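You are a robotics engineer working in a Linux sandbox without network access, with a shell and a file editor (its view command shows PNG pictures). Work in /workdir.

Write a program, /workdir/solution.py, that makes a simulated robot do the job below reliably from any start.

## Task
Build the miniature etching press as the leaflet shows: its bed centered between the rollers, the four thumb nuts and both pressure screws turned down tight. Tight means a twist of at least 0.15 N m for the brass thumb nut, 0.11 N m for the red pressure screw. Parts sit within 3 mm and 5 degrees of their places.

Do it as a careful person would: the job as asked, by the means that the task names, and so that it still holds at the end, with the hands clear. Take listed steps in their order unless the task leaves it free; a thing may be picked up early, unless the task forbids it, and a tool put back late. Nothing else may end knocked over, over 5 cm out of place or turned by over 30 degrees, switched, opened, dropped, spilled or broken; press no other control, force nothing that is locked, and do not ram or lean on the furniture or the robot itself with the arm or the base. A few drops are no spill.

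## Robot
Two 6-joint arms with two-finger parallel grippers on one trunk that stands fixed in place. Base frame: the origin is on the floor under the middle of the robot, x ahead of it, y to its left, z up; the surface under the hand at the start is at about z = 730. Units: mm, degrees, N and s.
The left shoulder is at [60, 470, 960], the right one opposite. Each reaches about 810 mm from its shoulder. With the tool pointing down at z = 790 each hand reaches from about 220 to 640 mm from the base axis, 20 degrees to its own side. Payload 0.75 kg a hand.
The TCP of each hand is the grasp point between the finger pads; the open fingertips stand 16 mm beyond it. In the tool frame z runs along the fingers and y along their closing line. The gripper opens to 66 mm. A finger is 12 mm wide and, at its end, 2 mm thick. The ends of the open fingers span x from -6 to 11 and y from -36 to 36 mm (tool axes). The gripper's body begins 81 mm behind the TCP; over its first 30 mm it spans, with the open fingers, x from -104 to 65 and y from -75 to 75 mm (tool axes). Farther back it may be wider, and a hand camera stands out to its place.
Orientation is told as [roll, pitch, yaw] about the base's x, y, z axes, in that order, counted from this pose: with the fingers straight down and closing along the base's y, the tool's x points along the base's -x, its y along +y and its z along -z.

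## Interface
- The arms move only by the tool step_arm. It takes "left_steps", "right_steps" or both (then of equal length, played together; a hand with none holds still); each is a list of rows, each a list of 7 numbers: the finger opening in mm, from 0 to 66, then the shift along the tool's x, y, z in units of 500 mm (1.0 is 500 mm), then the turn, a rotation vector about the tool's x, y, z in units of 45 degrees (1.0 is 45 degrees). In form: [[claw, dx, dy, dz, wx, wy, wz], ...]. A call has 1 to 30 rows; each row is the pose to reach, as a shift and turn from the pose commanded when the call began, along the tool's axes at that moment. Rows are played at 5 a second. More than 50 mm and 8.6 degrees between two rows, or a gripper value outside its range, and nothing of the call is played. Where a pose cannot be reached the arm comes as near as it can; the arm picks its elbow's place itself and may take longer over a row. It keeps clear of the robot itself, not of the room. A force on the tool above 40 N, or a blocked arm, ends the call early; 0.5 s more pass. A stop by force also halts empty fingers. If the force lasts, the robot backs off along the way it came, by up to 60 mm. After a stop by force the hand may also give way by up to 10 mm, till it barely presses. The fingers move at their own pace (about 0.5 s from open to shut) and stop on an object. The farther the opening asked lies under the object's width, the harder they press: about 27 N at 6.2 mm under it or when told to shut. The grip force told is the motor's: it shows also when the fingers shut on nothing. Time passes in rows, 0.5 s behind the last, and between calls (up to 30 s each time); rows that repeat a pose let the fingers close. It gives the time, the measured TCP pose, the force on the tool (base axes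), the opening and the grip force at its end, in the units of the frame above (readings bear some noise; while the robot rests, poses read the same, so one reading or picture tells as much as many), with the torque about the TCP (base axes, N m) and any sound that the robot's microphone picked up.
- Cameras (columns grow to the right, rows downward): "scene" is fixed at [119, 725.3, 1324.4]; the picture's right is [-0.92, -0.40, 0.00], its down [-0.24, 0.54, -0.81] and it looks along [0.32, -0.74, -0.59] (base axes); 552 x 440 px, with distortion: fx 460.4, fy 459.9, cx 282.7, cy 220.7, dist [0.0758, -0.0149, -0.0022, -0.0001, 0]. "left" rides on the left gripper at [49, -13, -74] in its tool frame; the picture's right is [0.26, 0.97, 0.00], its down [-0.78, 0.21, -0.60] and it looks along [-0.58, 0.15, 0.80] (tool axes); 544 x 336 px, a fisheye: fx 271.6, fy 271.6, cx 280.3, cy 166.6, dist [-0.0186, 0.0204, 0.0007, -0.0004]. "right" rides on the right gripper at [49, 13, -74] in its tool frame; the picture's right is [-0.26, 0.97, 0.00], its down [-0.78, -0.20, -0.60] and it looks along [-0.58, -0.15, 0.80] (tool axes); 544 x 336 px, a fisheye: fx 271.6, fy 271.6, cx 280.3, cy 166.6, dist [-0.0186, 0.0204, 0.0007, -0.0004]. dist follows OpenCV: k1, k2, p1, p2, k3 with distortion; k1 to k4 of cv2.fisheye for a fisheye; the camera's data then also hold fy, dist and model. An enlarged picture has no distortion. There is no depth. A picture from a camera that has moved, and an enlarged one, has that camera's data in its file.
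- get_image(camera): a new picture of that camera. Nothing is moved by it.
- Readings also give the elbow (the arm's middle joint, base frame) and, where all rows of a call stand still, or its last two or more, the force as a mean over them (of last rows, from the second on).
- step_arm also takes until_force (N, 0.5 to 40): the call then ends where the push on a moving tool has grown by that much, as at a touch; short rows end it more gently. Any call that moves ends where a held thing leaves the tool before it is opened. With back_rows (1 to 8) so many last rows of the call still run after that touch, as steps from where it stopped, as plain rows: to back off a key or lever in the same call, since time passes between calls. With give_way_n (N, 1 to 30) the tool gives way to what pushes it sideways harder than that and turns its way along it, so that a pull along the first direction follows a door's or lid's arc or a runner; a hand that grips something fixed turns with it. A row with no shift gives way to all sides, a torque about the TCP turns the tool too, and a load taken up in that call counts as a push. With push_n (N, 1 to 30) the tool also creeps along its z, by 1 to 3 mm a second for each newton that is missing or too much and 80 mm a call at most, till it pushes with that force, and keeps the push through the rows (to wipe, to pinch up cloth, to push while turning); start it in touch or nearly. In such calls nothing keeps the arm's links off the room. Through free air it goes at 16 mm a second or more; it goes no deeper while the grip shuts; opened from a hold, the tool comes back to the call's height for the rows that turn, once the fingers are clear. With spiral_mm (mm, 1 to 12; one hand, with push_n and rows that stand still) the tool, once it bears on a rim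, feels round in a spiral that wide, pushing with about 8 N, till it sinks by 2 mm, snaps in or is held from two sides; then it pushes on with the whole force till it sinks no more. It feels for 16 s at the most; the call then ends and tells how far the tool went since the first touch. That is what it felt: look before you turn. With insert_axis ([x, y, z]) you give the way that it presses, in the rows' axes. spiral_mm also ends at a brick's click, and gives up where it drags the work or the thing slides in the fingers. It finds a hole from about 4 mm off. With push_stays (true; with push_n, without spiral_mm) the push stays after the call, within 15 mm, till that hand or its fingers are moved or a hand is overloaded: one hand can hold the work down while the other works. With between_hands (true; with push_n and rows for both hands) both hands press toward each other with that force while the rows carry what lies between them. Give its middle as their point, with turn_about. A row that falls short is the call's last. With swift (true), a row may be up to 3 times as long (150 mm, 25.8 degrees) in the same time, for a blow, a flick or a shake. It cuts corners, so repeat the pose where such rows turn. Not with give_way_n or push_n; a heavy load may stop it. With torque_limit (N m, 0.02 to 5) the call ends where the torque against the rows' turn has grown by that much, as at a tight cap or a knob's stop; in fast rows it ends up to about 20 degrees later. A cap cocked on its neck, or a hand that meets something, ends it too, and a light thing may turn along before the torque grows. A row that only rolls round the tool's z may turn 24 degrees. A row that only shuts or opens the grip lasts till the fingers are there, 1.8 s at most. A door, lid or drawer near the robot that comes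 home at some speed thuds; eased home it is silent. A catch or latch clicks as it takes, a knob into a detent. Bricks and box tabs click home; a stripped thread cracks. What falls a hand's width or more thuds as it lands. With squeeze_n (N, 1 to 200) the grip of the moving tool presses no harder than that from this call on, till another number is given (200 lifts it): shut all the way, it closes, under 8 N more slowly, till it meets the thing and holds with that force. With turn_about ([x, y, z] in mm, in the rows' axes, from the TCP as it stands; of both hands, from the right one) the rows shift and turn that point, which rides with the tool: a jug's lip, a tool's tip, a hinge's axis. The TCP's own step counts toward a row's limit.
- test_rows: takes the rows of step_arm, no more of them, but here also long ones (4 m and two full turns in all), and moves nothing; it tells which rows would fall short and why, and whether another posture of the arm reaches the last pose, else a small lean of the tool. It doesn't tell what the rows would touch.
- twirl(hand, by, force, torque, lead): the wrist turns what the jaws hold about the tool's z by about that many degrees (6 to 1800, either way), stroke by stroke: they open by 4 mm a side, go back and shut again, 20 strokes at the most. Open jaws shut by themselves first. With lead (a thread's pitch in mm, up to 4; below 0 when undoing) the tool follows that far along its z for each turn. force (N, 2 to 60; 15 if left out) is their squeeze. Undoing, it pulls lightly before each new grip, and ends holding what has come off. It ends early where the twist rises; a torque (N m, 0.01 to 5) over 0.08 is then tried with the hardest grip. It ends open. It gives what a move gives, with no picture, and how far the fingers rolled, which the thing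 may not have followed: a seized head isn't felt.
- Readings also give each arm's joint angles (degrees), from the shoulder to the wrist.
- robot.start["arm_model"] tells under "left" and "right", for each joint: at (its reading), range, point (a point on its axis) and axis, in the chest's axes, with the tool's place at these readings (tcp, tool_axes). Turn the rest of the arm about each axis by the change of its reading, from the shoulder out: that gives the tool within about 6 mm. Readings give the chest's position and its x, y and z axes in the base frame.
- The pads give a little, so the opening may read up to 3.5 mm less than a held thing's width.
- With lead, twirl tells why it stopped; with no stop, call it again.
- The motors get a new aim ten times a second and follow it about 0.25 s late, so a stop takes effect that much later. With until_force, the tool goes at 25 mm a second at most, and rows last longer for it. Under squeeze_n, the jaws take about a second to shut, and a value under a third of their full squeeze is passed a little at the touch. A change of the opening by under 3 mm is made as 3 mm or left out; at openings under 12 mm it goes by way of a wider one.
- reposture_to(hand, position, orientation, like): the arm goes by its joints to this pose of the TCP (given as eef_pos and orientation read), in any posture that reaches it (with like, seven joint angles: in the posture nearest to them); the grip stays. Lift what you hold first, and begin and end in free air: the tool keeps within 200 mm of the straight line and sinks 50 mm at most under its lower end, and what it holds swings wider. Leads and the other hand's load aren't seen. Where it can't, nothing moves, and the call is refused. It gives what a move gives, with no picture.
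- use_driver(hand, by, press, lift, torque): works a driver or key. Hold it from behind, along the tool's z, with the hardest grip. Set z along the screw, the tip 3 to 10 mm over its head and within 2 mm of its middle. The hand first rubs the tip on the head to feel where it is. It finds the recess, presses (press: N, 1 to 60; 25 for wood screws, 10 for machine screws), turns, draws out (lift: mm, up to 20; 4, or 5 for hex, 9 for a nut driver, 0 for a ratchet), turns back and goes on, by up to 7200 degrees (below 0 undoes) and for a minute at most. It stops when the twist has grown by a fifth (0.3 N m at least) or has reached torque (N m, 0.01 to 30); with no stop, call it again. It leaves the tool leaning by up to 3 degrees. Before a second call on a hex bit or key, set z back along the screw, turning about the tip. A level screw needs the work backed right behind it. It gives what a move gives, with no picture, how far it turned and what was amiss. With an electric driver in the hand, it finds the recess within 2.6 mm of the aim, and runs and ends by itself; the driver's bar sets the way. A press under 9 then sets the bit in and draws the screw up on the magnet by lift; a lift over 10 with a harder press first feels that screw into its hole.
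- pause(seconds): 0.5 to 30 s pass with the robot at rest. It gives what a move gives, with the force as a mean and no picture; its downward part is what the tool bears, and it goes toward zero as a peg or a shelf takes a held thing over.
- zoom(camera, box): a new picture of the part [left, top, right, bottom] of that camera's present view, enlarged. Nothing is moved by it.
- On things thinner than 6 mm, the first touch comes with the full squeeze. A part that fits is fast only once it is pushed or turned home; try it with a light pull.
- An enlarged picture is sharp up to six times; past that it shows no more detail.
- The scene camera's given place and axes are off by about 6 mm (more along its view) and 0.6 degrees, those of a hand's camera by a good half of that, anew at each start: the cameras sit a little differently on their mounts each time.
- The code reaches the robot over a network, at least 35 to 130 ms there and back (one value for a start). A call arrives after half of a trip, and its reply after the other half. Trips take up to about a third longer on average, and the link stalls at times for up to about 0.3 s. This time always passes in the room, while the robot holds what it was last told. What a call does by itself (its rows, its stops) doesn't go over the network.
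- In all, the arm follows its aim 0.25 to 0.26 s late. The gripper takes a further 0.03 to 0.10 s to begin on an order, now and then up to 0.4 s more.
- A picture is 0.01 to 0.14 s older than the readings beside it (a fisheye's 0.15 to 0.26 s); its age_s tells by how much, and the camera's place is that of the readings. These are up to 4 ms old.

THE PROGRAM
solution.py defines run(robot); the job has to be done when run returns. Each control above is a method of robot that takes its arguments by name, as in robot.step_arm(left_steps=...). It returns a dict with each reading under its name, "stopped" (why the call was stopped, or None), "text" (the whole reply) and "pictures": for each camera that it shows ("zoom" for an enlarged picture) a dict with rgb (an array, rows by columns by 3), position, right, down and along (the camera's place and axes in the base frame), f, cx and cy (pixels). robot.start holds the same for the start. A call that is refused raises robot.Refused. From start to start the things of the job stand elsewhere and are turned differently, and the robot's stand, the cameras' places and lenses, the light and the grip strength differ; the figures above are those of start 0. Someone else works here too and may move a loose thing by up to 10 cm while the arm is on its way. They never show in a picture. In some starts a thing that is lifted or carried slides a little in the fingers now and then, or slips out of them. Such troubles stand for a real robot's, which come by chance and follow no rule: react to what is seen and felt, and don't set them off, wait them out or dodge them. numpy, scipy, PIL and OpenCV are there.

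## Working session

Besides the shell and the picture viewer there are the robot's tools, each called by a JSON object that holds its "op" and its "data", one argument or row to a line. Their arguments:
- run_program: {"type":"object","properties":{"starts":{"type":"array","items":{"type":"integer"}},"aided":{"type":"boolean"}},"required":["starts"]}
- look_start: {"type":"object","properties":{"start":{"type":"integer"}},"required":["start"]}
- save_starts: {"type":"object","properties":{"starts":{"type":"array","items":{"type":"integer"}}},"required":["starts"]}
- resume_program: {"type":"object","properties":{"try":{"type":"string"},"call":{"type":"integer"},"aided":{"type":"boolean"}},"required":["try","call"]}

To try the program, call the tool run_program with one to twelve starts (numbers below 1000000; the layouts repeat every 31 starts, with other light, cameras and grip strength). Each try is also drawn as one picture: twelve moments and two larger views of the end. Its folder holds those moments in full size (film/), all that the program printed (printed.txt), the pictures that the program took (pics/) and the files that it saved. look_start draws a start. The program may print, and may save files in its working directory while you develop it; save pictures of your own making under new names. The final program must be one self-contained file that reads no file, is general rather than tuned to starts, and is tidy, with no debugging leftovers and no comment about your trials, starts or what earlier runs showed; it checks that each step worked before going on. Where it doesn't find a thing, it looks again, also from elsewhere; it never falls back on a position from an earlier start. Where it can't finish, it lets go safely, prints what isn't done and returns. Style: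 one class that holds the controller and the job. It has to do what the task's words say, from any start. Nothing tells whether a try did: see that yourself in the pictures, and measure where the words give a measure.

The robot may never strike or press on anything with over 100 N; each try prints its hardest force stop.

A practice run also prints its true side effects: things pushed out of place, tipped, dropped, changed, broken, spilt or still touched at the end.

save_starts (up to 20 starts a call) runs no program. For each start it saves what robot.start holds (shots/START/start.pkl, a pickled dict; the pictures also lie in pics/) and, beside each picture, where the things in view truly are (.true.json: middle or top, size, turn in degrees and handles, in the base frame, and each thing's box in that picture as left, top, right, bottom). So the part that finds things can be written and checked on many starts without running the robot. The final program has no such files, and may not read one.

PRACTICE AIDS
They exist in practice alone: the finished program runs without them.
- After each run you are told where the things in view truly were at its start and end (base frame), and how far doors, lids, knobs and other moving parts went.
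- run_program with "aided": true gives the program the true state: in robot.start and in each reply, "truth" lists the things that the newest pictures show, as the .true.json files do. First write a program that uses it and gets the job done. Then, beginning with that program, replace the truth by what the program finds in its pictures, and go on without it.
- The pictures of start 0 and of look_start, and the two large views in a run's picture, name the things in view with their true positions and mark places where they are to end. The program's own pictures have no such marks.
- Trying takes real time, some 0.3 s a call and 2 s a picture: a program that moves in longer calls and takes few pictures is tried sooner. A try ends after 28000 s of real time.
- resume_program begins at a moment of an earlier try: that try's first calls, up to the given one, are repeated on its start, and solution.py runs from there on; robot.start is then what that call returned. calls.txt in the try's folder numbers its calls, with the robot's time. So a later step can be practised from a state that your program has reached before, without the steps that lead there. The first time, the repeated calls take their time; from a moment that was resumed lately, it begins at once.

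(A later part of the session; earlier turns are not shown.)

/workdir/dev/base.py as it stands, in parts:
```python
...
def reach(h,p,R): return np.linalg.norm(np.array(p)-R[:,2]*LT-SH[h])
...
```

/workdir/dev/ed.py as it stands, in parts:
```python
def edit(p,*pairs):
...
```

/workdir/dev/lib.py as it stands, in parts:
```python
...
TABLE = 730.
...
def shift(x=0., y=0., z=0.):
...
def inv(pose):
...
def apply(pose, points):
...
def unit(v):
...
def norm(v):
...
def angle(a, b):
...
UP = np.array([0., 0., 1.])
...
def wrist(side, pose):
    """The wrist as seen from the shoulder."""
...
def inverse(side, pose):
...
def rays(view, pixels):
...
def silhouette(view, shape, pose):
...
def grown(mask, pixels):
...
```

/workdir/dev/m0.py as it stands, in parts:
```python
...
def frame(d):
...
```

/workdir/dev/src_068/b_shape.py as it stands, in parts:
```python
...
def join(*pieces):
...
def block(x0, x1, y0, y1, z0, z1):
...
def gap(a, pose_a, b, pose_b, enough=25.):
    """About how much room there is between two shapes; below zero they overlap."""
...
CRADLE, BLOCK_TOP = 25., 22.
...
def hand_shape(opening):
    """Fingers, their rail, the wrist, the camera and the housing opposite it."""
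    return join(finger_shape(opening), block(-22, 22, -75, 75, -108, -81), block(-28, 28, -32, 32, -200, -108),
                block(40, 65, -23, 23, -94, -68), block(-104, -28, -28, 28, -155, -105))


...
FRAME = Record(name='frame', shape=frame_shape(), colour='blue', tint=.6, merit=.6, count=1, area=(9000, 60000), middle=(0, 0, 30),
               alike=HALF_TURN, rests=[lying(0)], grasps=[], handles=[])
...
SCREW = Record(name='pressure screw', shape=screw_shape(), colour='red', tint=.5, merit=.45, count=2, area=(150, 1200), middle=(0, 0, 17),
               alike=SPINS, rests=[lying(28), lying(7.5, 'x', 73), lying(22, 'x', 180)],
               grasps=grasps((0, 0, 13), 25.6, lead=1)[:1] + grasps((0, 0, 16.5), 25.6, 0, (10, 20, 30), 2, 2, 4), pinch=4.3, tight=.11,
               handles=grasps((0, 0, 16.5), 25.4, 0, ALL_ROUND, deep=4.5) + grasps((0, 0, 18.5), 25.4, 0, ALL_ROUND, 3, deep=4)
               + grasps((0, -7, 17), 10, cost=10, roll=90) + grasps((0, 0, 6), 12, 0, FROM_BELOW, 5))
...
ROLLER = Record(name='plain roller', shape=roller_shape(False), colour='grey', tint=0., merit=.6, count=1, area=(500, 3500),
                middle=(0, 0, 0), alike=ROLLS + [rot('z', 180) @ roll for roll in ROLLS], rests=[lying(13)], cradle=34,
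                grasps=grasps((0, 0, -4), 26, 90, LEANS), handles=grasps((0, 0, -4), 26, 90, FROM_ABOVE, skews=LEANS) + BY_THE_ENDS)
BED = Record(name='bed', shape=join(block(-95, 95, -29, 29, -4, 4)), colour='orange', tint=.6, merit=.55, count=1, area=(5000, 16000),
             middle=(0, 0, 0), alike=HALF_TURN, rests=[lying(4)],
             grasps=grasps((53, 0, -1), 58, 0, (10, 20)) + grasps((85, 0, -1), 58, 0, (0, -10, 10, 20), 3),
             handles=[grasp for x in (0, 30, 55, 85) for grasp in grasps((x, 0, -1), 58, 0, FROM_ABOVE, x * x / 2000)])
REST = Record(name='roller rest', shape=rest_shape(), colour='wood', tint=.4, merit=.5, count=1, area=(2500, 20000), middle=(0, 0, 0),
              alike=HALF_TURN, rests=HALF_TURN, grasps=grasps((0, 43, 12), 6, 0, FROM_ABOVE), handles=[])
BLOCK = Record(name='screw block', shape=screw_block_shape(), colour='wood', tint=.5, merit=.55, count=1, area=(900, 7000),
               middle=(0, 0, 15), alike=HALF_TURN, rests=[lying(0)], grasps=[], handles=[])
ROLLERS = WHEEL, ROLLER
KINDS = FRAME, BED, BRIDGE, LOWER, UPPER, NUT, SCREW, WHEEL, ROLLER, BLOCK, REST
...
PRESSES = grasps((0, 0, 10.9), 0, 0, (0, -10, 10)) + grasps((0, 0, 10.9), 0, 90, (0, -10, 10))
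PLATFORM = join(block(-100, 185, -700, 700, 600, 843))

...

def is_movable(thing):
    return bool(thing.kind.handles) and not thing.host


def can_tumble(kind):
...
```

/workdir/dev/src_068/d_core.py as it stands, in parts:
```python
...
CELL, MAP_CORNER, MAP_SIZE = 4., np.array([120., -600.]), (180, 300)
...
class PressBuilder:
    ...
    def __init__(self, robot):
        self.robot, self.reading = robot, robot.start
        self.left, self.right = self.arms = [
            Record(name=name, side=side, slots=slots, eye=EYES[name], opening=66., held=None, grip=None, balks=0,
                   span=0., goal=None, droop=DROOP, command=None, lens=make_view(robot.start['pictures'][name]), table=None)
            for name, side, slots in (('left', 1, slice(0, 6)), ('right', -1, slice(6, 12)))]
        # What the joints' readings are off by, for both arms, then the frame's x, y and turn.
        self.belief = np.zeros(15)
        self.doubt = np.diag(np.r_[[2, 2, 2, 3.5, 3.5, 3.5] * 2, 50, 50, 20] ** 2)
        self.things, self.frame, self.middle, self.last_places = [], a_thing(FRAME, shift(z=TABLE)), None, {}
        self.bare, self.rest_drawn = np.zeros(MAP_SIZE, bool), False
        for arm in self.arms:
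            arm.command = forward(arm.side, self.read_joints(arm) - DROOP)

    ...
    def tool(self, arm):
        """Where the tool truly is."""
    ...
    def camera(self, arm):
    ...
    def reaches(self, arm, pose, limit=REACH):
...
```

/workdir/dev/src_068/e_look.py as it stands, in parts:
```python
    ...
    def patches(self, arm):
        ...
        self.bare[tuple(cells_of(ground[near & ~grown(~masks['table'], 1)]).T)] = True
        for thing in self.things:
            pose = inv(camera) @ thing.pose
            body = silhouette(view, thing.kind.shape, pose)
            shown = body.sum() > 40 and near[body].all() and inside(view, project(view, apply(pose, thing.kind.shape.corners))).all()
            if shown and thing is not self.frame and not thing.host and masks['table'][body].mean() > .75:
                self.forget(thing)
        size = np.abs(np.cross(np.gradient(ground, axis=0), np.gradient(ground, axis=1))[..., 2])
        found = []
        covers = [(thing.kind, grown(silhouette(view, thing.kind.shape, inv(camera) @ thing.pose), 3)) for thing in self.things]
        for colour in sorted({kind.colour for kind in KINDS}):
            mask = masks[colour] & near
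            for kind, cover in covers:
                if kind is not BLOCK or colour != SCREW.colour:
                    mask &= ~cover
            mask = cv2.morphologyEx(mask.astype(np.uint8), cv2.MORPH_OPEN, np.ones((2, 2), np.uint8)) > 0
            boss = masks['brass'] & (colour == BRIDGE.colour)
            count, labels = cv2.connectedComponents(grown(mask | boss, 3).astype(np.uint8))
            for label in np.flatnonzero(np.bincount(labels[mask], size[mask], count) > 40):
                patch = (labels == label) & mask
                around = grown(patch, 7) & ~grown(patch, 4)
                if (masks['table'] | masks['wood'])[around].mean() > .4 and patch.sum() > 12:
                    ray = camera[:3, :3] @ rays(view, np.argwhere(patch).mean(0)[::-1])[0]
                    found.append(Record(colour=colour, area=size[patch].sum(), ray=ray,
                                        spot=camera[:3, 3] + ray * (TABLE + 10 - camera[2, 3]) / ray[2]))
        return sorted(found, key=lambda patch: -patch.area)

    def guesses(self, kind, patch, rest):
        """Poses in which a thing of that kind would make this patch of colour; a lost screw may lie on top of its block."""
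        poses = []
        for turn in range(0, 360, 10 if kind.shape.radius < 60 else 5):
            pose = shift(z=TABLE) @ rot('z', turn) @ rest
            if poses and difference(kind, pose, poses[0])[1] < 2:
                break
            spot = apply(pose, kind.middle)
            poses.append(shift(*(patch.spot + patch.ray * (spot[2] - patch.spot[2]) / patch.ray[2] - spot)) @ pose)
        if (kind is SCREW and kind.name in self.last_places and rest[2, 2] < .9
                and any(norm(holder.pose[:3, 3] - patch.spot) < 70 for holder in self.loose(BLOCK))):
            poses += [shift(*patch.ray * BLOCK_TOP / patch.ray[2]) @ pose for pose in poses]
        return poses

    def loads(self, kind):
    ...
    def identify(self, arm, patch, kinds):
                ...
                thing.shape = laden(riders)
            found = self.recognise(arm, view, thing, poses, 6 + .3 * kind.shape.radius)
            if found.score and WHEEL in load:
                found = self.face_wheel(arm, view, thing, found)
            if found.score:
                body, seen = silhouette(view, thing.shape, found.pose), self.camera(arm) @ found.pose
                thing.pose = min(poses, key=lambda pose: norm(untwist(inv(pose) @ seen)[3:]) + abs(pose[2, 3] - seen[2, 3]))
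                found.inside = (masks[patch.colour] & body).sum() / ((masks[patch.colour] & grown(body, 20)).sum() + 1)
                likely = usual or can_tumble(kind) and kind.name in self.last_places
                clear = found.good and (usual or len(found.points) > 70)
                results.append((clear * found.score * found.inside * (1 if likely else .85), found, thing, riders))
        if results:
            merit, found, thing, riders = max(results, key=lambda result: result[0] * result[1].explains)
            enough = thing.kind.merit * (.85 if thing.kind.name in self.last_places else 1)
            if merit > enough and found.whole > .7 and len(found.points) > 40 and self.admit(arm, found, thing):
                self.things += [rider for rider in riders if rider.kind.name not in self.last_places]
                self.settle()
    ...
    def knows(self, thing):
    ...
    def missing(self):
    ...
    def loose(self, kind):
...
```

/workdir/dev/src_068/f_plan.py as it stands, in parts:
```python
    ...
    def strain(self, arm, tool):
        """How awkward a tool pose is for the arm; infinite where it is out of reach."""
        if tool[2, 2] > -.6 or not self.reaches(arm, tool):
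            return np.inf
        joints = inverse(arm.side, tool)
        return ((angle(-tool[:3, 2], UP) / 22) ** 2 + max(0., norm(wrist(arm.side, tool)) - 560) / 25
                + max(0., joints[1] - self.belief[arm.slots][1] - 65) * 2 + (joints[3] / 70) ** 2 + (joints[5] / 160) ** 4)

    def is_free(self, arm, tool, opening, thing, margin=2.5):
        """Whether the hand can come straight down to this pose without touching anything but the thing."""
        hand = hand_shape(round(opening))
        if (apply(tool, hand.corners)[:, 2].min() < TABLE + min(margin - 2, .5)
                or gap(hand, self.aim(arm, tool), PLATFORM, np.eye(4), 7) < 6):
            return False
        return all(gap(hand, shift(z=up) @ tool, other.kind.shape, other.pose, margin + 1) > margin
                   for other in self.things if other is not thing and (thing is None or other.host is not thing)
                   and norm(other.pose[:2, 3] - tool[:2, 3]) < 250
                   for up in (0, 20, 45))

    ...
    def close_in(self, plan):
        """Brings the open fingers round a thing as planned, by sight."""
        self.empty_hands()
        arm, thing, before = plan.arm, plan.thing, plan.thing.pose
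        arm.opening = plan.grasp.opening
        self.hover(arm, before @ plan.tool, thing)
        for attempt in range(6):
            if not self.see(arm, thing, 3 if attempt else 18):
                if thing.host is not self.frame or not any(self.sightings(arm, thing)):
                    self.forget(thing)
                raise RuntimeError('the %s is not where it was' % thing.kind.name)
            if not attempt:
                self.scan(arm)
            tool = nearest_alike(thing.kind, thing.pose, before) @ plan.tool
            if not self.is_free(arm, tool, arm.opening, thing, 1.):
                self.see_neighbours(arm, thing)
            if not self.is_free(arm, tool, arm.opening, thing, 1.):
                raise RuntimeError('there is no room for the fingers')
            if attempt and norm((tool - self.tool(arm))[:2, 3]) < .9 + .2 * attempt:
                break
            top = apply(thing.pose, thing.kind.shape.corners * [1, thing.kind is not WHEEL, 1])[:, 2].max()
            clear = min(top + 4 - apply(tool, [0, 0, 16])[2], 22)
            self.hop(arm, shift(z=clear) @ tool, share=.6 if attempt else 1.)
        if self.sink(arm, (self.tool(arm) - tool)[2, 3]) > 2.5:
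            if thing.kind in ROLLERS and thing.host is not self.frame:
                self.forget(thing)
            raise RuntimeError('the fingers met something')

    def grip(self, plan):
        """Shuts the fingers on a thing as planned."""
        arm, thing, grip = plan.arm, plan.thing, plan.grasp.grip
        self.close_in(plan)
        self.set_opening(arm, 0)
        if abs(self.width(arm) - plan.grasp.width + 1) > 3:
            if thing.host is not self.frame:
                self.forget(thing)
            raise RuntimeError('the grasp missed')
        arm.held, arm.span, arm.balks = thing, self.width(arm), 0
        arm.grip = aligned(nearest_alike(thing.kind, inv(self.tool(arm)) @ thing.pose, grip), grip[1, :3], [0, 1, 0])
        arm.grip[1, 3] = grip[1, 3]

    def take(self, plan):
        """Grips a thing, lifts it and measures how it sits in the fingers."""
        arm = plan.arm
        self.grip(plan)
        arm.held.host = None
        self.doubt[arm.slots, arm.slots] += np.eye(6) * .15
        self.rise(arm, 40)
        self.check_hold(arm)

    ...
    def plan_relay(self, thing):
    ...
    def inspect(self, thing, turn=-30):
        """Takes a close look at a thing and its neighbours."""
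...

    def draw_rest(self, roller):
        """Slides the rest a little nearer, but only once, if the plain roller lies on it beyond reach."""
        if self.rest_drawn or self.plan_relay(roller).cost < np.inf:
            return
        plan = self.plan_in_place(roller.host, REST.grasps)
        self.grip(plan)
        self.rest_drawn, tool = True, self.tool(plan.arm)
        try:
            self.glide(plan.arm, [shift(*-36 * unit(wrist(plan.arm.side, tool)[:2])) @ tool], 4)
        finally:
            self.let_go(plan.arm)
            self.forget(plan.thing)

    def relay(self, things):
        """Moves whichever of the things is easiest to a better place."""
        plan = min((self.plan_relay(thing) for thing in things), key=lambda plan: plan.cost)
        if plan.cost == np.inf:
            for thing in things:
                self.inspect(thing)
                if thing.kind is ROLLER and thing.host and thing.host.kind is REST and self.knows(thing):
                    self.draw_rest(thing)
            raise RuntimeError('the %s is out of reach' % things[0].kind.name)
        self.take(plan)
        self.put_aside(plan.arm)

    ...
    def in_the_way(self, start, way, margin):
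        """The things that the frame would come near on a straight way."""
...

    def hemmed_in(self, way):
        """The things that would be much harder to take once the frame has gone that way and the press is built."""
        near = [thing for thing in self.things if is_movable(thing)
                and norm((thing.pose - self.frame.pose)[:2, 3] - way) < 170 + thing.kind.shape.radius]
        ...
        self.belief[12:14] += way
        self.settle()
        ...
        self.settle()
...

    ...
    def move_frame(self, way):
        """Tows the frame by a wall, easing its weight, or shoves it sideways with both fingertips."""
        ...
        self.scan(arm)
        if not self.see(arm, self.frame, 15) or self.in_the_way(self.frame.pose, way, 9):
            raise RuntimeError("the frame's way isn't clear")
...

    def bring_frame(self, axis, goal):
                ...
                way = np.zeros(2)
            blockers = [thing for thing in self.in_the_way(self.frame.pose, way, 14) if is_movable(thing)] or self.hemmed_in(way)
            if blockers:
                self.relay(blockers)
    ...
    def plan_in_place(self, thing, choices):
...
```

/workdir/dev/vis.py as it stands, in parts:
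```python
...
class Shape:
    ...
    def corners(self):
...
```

```bash
cd /workdir; cat > /tmp/e.py <<'EOF'
exec(open('dev/ed.py').read())
edit('src/b_shape.py',
("block(-104, -28, -28, 28, -155, -105)", "block(-110, -28, -28, 28, -155, -99)"),
("PLATFORM = join(", "DECKS = {BED.name: 8., REST.name: 6., BLOCK.name: BLOCK_TOP}\nPLATFORM = join("),
("def is_movable(thing):", '''def overhang(deck, point):
    """How far outside the outline of a flat thing a point is, seen from above."""
    return (np.abs(apply(inv(deck.pose), point)) - deck.kind.shape.corners.max(0))[:2].max()


def is_movable(thing):'''))
edit('src/d_core.py',
("self.bare, self.rest_drawn = np.zeros(MAP_SIZE, bool), False", "self.bare, self.rest_drawn, self.failed_grasps = np.zeros(MAP_SIZE, bool), False, []"))
edit('src/e_look.py',
(("        found = []\n        covers", "            mask = cv2.morphologyEx(mask.astype"), '''        found = {}
        covers = [(thing.kind, grown(silhouette(view, thing.kind.shape, inv(camera) @ thing.pose), 3)) for thing in self.things]
        searches = [(colour, [BLOCK.name] * (colour == SCREW.colour)) for colour in sorted({kind.colour for kind in KINDS})]
        for colour, decks in searches + [(kind.colour, DECKS) for kind in self.missing() if self.may_have_fallen(kind)]:
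            mask = masks[colour] & near
            for kind, cover in covers:
                if kind.name not in decks:
                    mask &= ~cover
'''),
(("                if (masks['table'] | masks['wood'])[around]", "    def guesses"), '''                if (masks['table'] | masks['wood'] | masks['orange'])[around].mean() > .4 and patch.sum() > 12:
                    ray, area = camera[:3, :3] @ rays(view, np.argwhere(patch).mean(0)[::-1])[0], size[patch].sum()
                    found[colour, area] = Record(colour=colour, area=area, ray=ray,
                                                 spot=camera[:3, 3] + ray * (TABLE + 10 - camera[2, 3]) / ray[2])
        return sorted(found.values(), key=lambda patch: -patch.area)

    def may_have_fallen(self, kind):
        return can_tumble(kind) and kind.name in self.last_places

'''),
("a lost screw may lie on top of its block.", "a lost part may lie on top of a flat thing."),
(("        if (kind is SCREW and kind.name in self.last_places", "        return poses\n"), '''        for deck in self.things if self.may_have_fallen(kind) and rest is not SCREW.rests[0] else ():
            if deck.kind.name in DECKS and not deck.host:
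                raised = [shift(*patch.ray * DECKS[deck.kind.name] / patch.ray[2]) @ pose for pose in poses]
                poses = ([pose for pose in poses if overhang(deck, apply(pose, kind.middle)) > -2]
                         + [pose for pose in raised if overhang(deck, apply(pose, kind.middle)) < 6]) or poses
'''),
("likely = usual or can_tumble(kind) and kind.name in self.last_places", "likely = usual or self.may_have_fallen(kind)"))
edit('src/f_plan.py',
(('        """How awkward a tool pose is', "    def is_free"), '''        """How awkward a tool pose is for the arm: more where a grasp has failed, infinite where it is out of reach."""
        if tool[2, 2] > -.6 or not self.reaches(arm, tool):
            return np.inf
        joints = inverse(arm.side, tool)
        failures = sum((np.abs(other - tool) < [.12, .12, .12, 15]).all() for other in self.failed_grasps)
        return ((angle(-tool[:3, 2], UP) / 22) ** 2 + max(0., norm(wrist(arm.side, tool)) - 560) / 25 + 2 * failures ** 2
                + max(0., joints[1] - self.belief[arm.slots][1] - 65) * 2 + (joints[3] / 70) ** 2 + (joints[5] / 160) ** 4)

'''),
("""> 2.5:
            if thing.kind in ROLLERS""", """> 2.5:
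            self.failed_grasps.append(tool)
            if thing.kind in ROLLERS"""),
("""+ 1) > 3:
""", """+ 1) > 3:
            self.failed_grasps.append(self.tool(arm))
"""),
(("    def draw_rest", "        self.grip(plan)\n        self.rest_drawn"), '''    def draw_rest(self, rest):
        """Slides the rollers' rest a little nearer."""
        plan = self.plan_in_place(rest, REST.grasps)
'''),
(("    def relay(self", "        self.take(plan)\n        self.put_aside"), '''    def free(self, thing):
        """Makes a thing that can't be taken accessible: draws the rest nearer, but only once, or shoves the frame off it."""
        if thing.kind is ROLLER and thing.host and thing.host.kind is REST and not self.rest_drawn:
            self.draw_rest(thing.host)
        elif not thing.host and gap(FRAME.shape, self.frame.pose, thing.kind.shape, thing.pose, 31) < 30:
            self.move_frame(np.array([0, 30 * np.sign((self.frame.pose - thing.pose)[1, 3])]))

    def relay(self, things):
        """Moves whichever of the things is easiest to a better place."""
        plan = min((self.plan_relay(thing) for thing in things), key=lambda plan: plan.cost)
        if plan.cost == np.inf:
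            for thing in things:
                self.inspect(thing)
                if self.knows(thing) and self.plan_relay(thing).cost == np.inf:
                    self.free(thing)
            raise RuntimeError('the %s is out of reach' % things[0].kind.name)
'''),
('''    def hemmed_in(self, way):''', '''    def ahead_of(self, start, way, margin):
        """The things that the frame would come near on a straight way, but for those that it draws away from at once."""
        return self.in_the_way(shift(*unit(way) * (margin + 3)) @ start, unit(way) * max(norm(way) - margin - 3, 0), margin)

    def on_the_bed(self):
        return [thing for thing, bed in product(self.things, self.loose(BED))
                if self.may_have_fallen(thing.kind) and gap(BED.shape, bed.pose, thing.kind.shape, thing.pose, 3) < 2]

    def hemmed_in(self, way):'''),
("self.in_the_way(self.frame.pose, way, 9):", "self.ahead_of(self.frame.pose, way, 9):"),
("""            blockers = [thing for thing in self.in_the_way(self.frame.pose, way, 14) if is_movable(thing)] or self.hemmed_in(way)
""", """            blockers = list(filter(is_movable, self.on_the_bed() or self.in_the_way(self.frame.pose, way, 14))) or self.hemmed_in(way)
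"""))
EOF
python3 /tmp/e.py; ./build.sh full; awk 'length>140' dev/lib.py; cat dev/caselib.py; cat /tmp/mc_old_*.txt | cut -c1-60
```

```text
import sys,os,io,glob,copy; sys.path.insert(0,'/workdir/dev')
exec(open(os.environ.get('LIB','/workdir/dev/lib.py')).read()); exec(open('/workdir/dev/harness.py').read())
from util import mont
def unpack(d):
    d=dict(d); d['pictures']={c:{**p,'rgb':cv2.imdecode(p['png'],1)[:,:,::-1]} for c,p in d['pics'].items()}; return d
class Off(PressBuilder):
    def call(s,control,**kw): return s.reply
def cases(pattern='*'):
    for f in sorted(glob.glob('/workdir/dev/cases_%s.pkl'%pattern)):
        C,start=pickle.load(open(f,'rb')); lens=make_view(unpack(start)['pictures']['left'])
        for c in C: c['lens']=lens; c['name']='%s:%d'%(c['run'].split('start')[1],c['n']); yield c
def setup(c):
    class Un(pickle.Unpickler):
        def persistent_load(self,k): return c['lens'] if k=='lens' else NAMED[k[6:]].shape if k.startswith('shape ') else NAMED[k]
    st,x=Un(io.BytesIO(c['state'])).load(); s=Off.__new__(Off); s.__dict__.update(st); s.reply=unpack(c['entry']); x=Record(**x)
    x.view=make_view(s.reply['pictures']['zoom']); tr=c['entry'].get('truth') or []; tr=sum(tr.values(),[]) if isinstance(tr,dict) else tr
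    at=x.patch.spot if x.what=='id' else x.thing.pose[:3,3]
    x.true=min(tr,key=lambda t:norm(np.subtract(t['centre'],at)[:2]),default=None)
    if x.true and norm(np.subtract(x.true['centre'],at)[:2])>32: x.true=None
    return s,x
def overlay(view,shape,pose,text='',bl=()):
    im=(255*(view.rgb/255.)**.75).astype(np.uint8)
    if shape is not None:
        p,_,_=visible(view,shape,pose,bl,5)
        for u in project(view,apply(pose,p)) if len(p) else (): cv2.circle(im,(int(u[0]*16),int(u[1]*16)),10,(255,0,0),-1,cv2.LINE_AA,4)
        u=project(view,pose[:3,3])[0]; h=int(1.25*shape.radius*view.f[0]/norm(pose[:3,3]))
        im=cv2.resize(cv2.getRectSubPix(im,(2*h,2*h),tuple(map(float,u))),(320,320),interpolation=cv2.INTER_CUBIC)
    else: im=cv2.resize(im,(320,320))
    cv2.putText(im,text,(2,14),0,.45,(0,0,0),3); cv2.putText(im,text,(2,14),0,.45,(255,255,0),1); return im
0 L0 17s [317. -16.   2.] r:lower(387,-50)c0.0 t0 A(420,-360
1 L1 15s [321. -16.   4.] r:thumb(388,-21)c0.0 t0 A(400,-300
8 L8 24s [320. -12.   4.] l:bridg(318,46)c0.0 t0 A(460,460,7
16 L16 27s [319. -21.  -1.] r:thumb(318,-47)c0.0 t0 A(400,-2
24 L24 28s [371.  26.   3.] r:thumb(369,-38)c0.0 t0 A(460,-3
```

```bash
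cd /workdir; ls; ls dev | head -100; cat build.sh; wc -l src/*; tail -n 3 /tmp/mc_old_*.txt | head -80
```

```text
__pycache__
build.sh
dev
mont.py
pics
runs
shots
show.sh
solution.py
src
start0
base.py
beliefs.npy
c1.py
calls.py
caselib.py
cases.py
cases_051_start124.pkl
cases_051_start128.pkl
cases_051_start132.pkl
cases_051_start145.pkl
chk.py
dims.py
dims2.py
e1.py
e2.py
e3.py
e4.py
ed.py
f1.py
f2.py
final_047.py
final_053.py
final_063.py
final_066.py
frames.py
full.py
geo.py
harness.py
hops.py
hops2.py
k1.py
k2.py
k3.py
lib.py
lib_068.py
m0.py
masks.py
nt.sh
offall.sh
offmc.py
offplan.py
pc.py
pp.py
r1.py
r2.py
refit.py
replay.py
rises.py
seatstats.py
slippy.py
sol_051.py
src_066
src_068
src_ctx11
src_ctx12
state.py
stations.py
t1.py
t2.py
t_block.py
t_edge.py
t_ends.py
t_far.py
t_far2.py
t_far3.py
t_onblock.py
t_rider.py
t_rider2.py
t_snag.py
t_st.py
tcol.py
tight.py
topmap.py
tr.py
util.py
vis.py
x1.py
x10.py
x11.py
x12.py
x13.py
x14.py
x15.py
x16.py
x17.py
x18.py
x19.py
x2.py
x20.py
x21.py
x22.py
x23.py
x24.py
x25.py
x26.py
x27.py
x28.py
x29.py
x3.py
x4.py
#!/bin/sh
cd /workdir; cat src/[a-z]_*.py > dev/lib.py
if [ -n "$1" ]; then cat dev/lib.py dev/harness.py dev/$1.py > solution.py; else cp dev/lib.py solution.py; fi
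python3 -m py_compile solution.py
   130 src/a_geo.py
   338 src/b_shape.py
   207 src/c_vis.py
   212 src/d_core.py
   450 src/e_look.py
   601 src/f_plan.py
   173 src/g_job.py
  2111 total
==> /tmp/mc_old_0.txt <==
0 L0 17s [317. -16.   2.] r:lower(387,-50)c0.0 t0 A(420,-360,739 t0) FRAME l->[318.  30.] FRAME l->[321. -15.] r:lower(420,-360)c0.0 t0 r493 t0 <lower bearing r2 (644,226)> l:lower(644,226)c21.6 t43 A(420,320,739 t0) l:lower(420,320)c0.0 t0 r519 t0 r:handw(564,-172)c0.2 t10 r521 t0 l:bed(525,153)c0.5 t10 r518 t10 r:plain(631,-158)c1.8 t20 r526 t0 l:upper(461,235)c1.2 t10 r582 t10 l:upper(547,237)c0.0 t0 r523 t0 l:bridg(509,373)c1.3 t10 r581 t10 l:bridg(367,377)c0.0 t0 r522 t0 r:thumb(458,-87)c0.8 t0 r582 t0 Lturn r:thumb(347,-114)c0.0 t0 r554 t0 <thumb nut r2 (360,-168)> r:thumb(387,-219)c0.0 t0 r514 t0 r:thumb(360,-168)c28.0 t10 A(500,-360,738 t50) r:thumb(500,-360)c4.8 t20 r557 t30 r:press(467,-270)c0.0 t0 r502 t0 r:press(482,-220)c0.4 t0 r571 t0 Lturn
1 L1 15s [321. -16.   4.] r:thumb(388,-21)c0.0 t0 A(400,-300,737 t0) FRAME l->[318.  30.] FRAME l->[317. -16.] l:lower(387,208)c1.3 t10 r580 t10 l:lower(529,379)c0.0 t0 r520 t0 r:handw(580,-168)c0.5 t10 r524 t0 l:bed(537,205)c0.5 t10 r523 t10 <plain roller r0 (670,-240)> r:plain(670,-240)c2.7 t20 r468 t20 <upper bearing r1 (730,260)> l:upper(406,282)c1.5 t10 r583 t10 l:upper(730,260)c10.0 t40 A(420,360,741 t0) l:upper(420,360)c0.1 t0 r524 t0 l:bridg(560,136)c2.0 t10 r585 t10 l:bridg(659,422)c5.5 t10 A(420,260,735 t0) l:bridg(420,260)c0.0 t0 r523 t0 r:thumb(429,-98)c0.9 t0 r585 t0 Lturn <thumb nut r2 (490,-146)> r:thumb(371,-202)c0.0 t0 r554 t0 <thumb nut r0 (508,-127)> r:thumb(400,-300)c0.0 t0 r519 t0 <thumb nut r1 (503,-108)> r:thumb(503,-108)c3.2 t20 A(400,-280,737 t0) r:thumb(400,-280)c0.0 t0 r484 t0 r:press(485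,-294)c0.0 t0 r505 t0 r:press(490,-243)c0.4 t0 r572 t0 Lturn
2 L2 17s [312. -14.   2.] r:bridg(310,-46)c0.0 t0 A(420,-460,735 t0) FRAME r->[312. -70.] FRAME r->[311. -16.] l:lower(308,102)c0.9 t10 r574 t10 l:lower(427,202)c0.1 t0 r514 t0 r:handw(477,-256)c0.0 t0 r521 t0 l:bed(483,119)c0.5 t10 r515 t10 r:plain(544,-244)c0.0 t0 r526 t0 l:upper(582,249)c1.1 t10 r578 t10 l:upper(637,230)c2.6 t10 r535 t10 <bridge r1 (459,-390)> l:bridg(511,324)c1.1 t10 r577 t10 r:bridg(459,-390)c30.6 t10 A(460,-460,735 t42) r:bridg(460,-460)c0.3 t0 r566 t0 r:thumb(321,-177)c0.8 t0 r582 t0 Lturn r:thumb(346,-254)c0.0 t0 r554 t0 <thumb nut r0 (416,-296)> r:thumb(272,-365)c0.0 t0 r514 t0 r:thumb(416,-296)c0.0 t0 r481 t0 r:press(528,-432)c0.0 t0 r501 t0 r:press(522,-380)c0.3 t0 r571 t0 Lturn

==> /tmp/mc_old_1.txt <==
8 L8 24s [320. -12.   4.] l:bridg(318,46)c0.0 t0 A(460,460,735 t0) l:lower(324,129)c0.2 t0 A(520,400,739 t0) FRAME l->[312.  80.] r:thumb(301,-67)c0.0 t0 A(360,-300,737 t0) FRAME l->[310. -13.] <lower bearing r0 (592,192)> l:lower(592,192)c2.1 t10 r577 t10 l:lower(520,400)c0.0 t0 r516 t0 r:handw(523,-123)c0.2 t10 r527 t0 l:bed(466,239)c0.5 t10 r518 t10 <plain roller r0 (650,-76)> (the plain roller is out of reach) <plain roller r0 (636,-64)> r:plain(636,-64)c29.5 t40 A(300,-220,743 t0) r:plain(300,-220)c0.0 t0 r531 t0 l:upper(324,269)c1.3 t10 r578 t10 <upper bearing r0 (564,-38)> r:upper(564,-38)c5.0 t30 A(320,-240,741 t0) r:upper(320,-240)c0.4 t0 r572 t0 l:bridg(426,364)c1.2 t10 r580 t10 l:bridg(460,460)c0.0 t0 r519 t0 r:thumb(436,-44)c1.4 t0 r588 t0 Lturn r:thumb(448,-142)c0.0 t0 r558 t0 r:thumb(360,-300)c0.0 t0 r521 t0 r:thumb(392,-210)c0.0 t0 r487 t0 r:press(493,-308)c0.0 t0 r508 t0 r:press(467,-263)c0.5 t0 r576 t0 Lturn
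9 L9 27s [318. -17.   5.] l:bridg(354,102)c0.0 t0 A(400,340,735 t0) r:lower(482,-65)c0.4 t10 A(400,-360,739 t0) FRAME l->[318.  30.] r:thumb(320,-57)c0.0 t0 A(420,-220,737 t0) FRAME l->[319. -13.] <lower bearing r3 (436,-347)> l:lower(510,390)c1.2 t10 r582 t10 r:lower(436,-347)c59.2 t50 A(500,-400,744 t90) r:lower(500,-400)c10.6 t40 A(400,-360,739 t0) r:lower(400,-360)c0.0 t0 r562 t0 r:handw(575,-189)c0.2 t10 r521 t0 l:bed(503,173)c0.5 t10 r524 t10 r:plain(644,-195)c1.5 t22 r495 t10 l:upper(355,284)c1.5 t10 r583 t10 l:upper(675,348)c3.1 t20 A(440,240,741 t0) l:upper(440,240)c0.0 t0 r523 t0 l:bridg(564,312)c1.4 t10 r585 t10 l:bridg(400,340)c0.0 t0 r522 t0 r:thumb(444,-134)c0.8 t0 r582 t0 Lturn r:thumb(397,-149)c0.0 t0 r551 t0 r:thumb(386,-283)c0.0 t0 r516 t0 <thumb nut r2 (379,-290)> r:thumb(379,-290)c9.5 t40 A(400,-260,737 t0) r:thumb(400,-260)c0.0 t0 r481 t0 <pressure screw r1 (524,-171)> r:press(497,-254)c0.0 t0 r502 t0 r:press(524,-171)c6.4 t33 A(487,-305,758 t0) r:press(487,-305)c0.3 t0 r570 t0 Lturn

==> /tmp/mc_old_2.txt <==
16 L16 27s [319. -21.  -1.] r:thumb(318,-47)c0.0 t0 A(400,-280,737 t0) r:lower(361,-58)c0.0 t0 A(400,-360,739 t0) FRAME r->[318. -20.] r:lower(400,-360)c0.0 t0 r489 t0 <lower bearing r0 (430,332)> l:lower(430,332)c0.1 t0 r525 t0 r:handw(492,-185)c0.0 t0 r518 t0 l:bed(563,165)c0.5 t10 r520 t10 r:plain(559,-170)c0.2 t10 r523 t0 l:upper(443,132)c1.4 t10 r585 t10 l:upper(638,311)c0.8 t10 r510 t10 r:bridg(385,-110)c0.0 t0 r492 t0 <bridge r2 (512,421)> l:bridg(512,421)c73.6 t10 A(480,320,738 t127) l:bridg(480,320)c29.8 t0 A(420,200,735 t42) l:bridg(420,200)c0.0 t0 r528 t0 r:thumb(389,-152)c0.7 t0 r579 t0 Lturn <thumb nut r2 (421,-289)> r:thumb(319,-191)c0.0 t0 r552 t0 Lturn r:thumb(414,-208)c0.0 t0 r510 t0 r:thumb(421,-289)c10.4 t40 A(420,-260,737 t0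) r:thumb(420,-260)c0.0 t0 r479 t0 r:press(475,-388)c0.0 t0 r498 t0 r:press(480,-336)c0.2 t0 r569 t0 Lturn
17 L17 24s [313. -17.  -3.] l:upper(332,78)c0.0 t0 A(520,420,741 t0) FRAME l->[312.  30.] r:thumb(289,-74)c0.0 t0 A(360,-320,737 t0) FRAME l->[311. -16.] <lower bearing r3 (449,285)> l:lower(658,261)c2.6 t20 A(360,160,739 t0) l:lower(360,160)c0.9 t10 r573 t10 <lower bearing r2 (455,346)> l:lower(455,346)c17.5 t41 A(420,420,739 t0) l:lower(420,420)c0.0 t0 r519 t0 r:handw(513,-161)c0.0 t0 r519 t0 l:bed(535,159)c0.5 t10 r510 t10 r:plain(581,-161)c0.7 t14 r491 t10 <upper bearing r0 (522,-66)> r:upper(522,-66)c1.3 t10 r476 t10 <upper bearing r1 (490,371)> l:upper(490,371)c11.1 t40 A(380,260,741 t0) l:upper(380,260)c0.0 t0 r523 t0 l:bridg(528,291)c1.0 t10 r576 t10 l:bridg(346,354)c0.0 t0 r523 t0 r:thumb(361,-157)c0.7 t0 r580 t0 Lturn r:thumb(270,-185)c0.0 t0 r556 t0 Lturn <thumb nut r3 (372,-224)> r:thumb(360,-320)c0.0 t0 r508 t0 r:thumb(372,-224)c58.1 t50 A(440,-240,739 t90) r:thumb(440,-240)c11.4 t40 A(400,-240,737 t0) r:thumb(400,-240)c0.0 t0 r480 t0 r:press(440,-372)c0.0 t0 r498 t0 r:press(451,-321)c0.3 t0 r571 t0 Lturn

==> /tmp/mc_old_3.txt <==
24 L24 28s [371.  26.   3.] r:thumb(369,-38)c0.0 t0 A(460,-340,737 t0) l:bridg(414,99)c0.0 t0 A(520,420,735 t0) l:bridg(395,18)c0.2 t0 A(480,340,735 t0) FRAME l->[370.  30.] l:lower(465,265)c0.6 t10 r566 t10 l:lower(668,251)c2.6 t20 A(440,280,739 t0) l:lower(440,280)c0.0 t0 r513 t0 r:handw(623,-169)c1.6 t20 r565 t10 <bed r0 (545,196)> l:bed(545,196)c0.5 t10 r502 t10 r:plain(685,-143)c17.2 t34 A(440,-260,743 t0) r:plain(440,-260)c0.4 t10 r559 t10 <upper bearing r2 (673,377)> l:upper(647,355)c2.0 t10 A(460,240,741 t0) l:upper(460,240)c0.9 t10 r566 t10 l:upper(673,377)c47.3 t20 A(460,240,744 t90) l:upper(460,240)c17.3 t41 A(440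,240,741 t0) l:upper(440,240)c0.0 t0 r517 t0 l:bridg(480,340)c0.7 t10 r569 t10 <bridge r1 (457,4 ... t10 Lturn r:thumb(460,-340)c0.7 t0 r580 t0 <thumb nut r1 (423,-229)> r:thumb(423,-229)c4.8 t20 r436 t30 r:press(533,-367)c0.1 t0 r566 t0 <pressure screw r2 (550,-411)> r:press(550,-411)c63.1 t50 A(460,-260,737 t99) r:press(460,-260)c7.7 t26 A(532,-367,758 t0) r:press(532,-367)c3.7 t20 r560 t20 Lturn
25 L25 16s [327. -16.   6.] FRAME r->[312. -70.] l:bed(406,91)c0.0 t0 A(380,320,734 t0) r:lower(238,56)c1.1 t0 A(520,-460,739 t0) FRAME r->[314. -16.] r:lower(520,-460)c0.1 t0 r500 t0 l:lower(536,79)c3.0 t10 r538 t10 <handwheel roller r0 (349,-217)> r:handw(349,-217)c0.7 t4 r521 t0 <bed r0 (337,292)> l:bed(337,292)c0.6 t10 r525 t10 <plain roller r0 (536,-343)> r:plain(536,-343)c0.0 t0 r531 t0 l:upper(472,223)c1.6 t10 r589 t10 r:upper(561,-93)c2.4 t20 A(520,-460,741 t0) r:upper(520,-460)c0.3 t0 r571 t0 l:bridg(308,207)c1.6 t10 r586 t10 <bridge r1 (560,355)> l:bridg(560,355)c29.5 t10 A(480,320,735 t42) l:bridg(480,320)c0.0 t0 r525 t0 r:thumb(279,-162)c1.0 t0 r587 t0 Lturn r:thumb(275,-255)c0.0 t0 r555 t0 r:thumb(286,-303)c0.0 t0 r523 t0 r:thumb(359,-263)c0.0 t0 r486 t0 r:press(440,-414)c0.0 t0 r509 t0 r:press(419,-367)c0.5 t0 r575 t0 Lturn
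```

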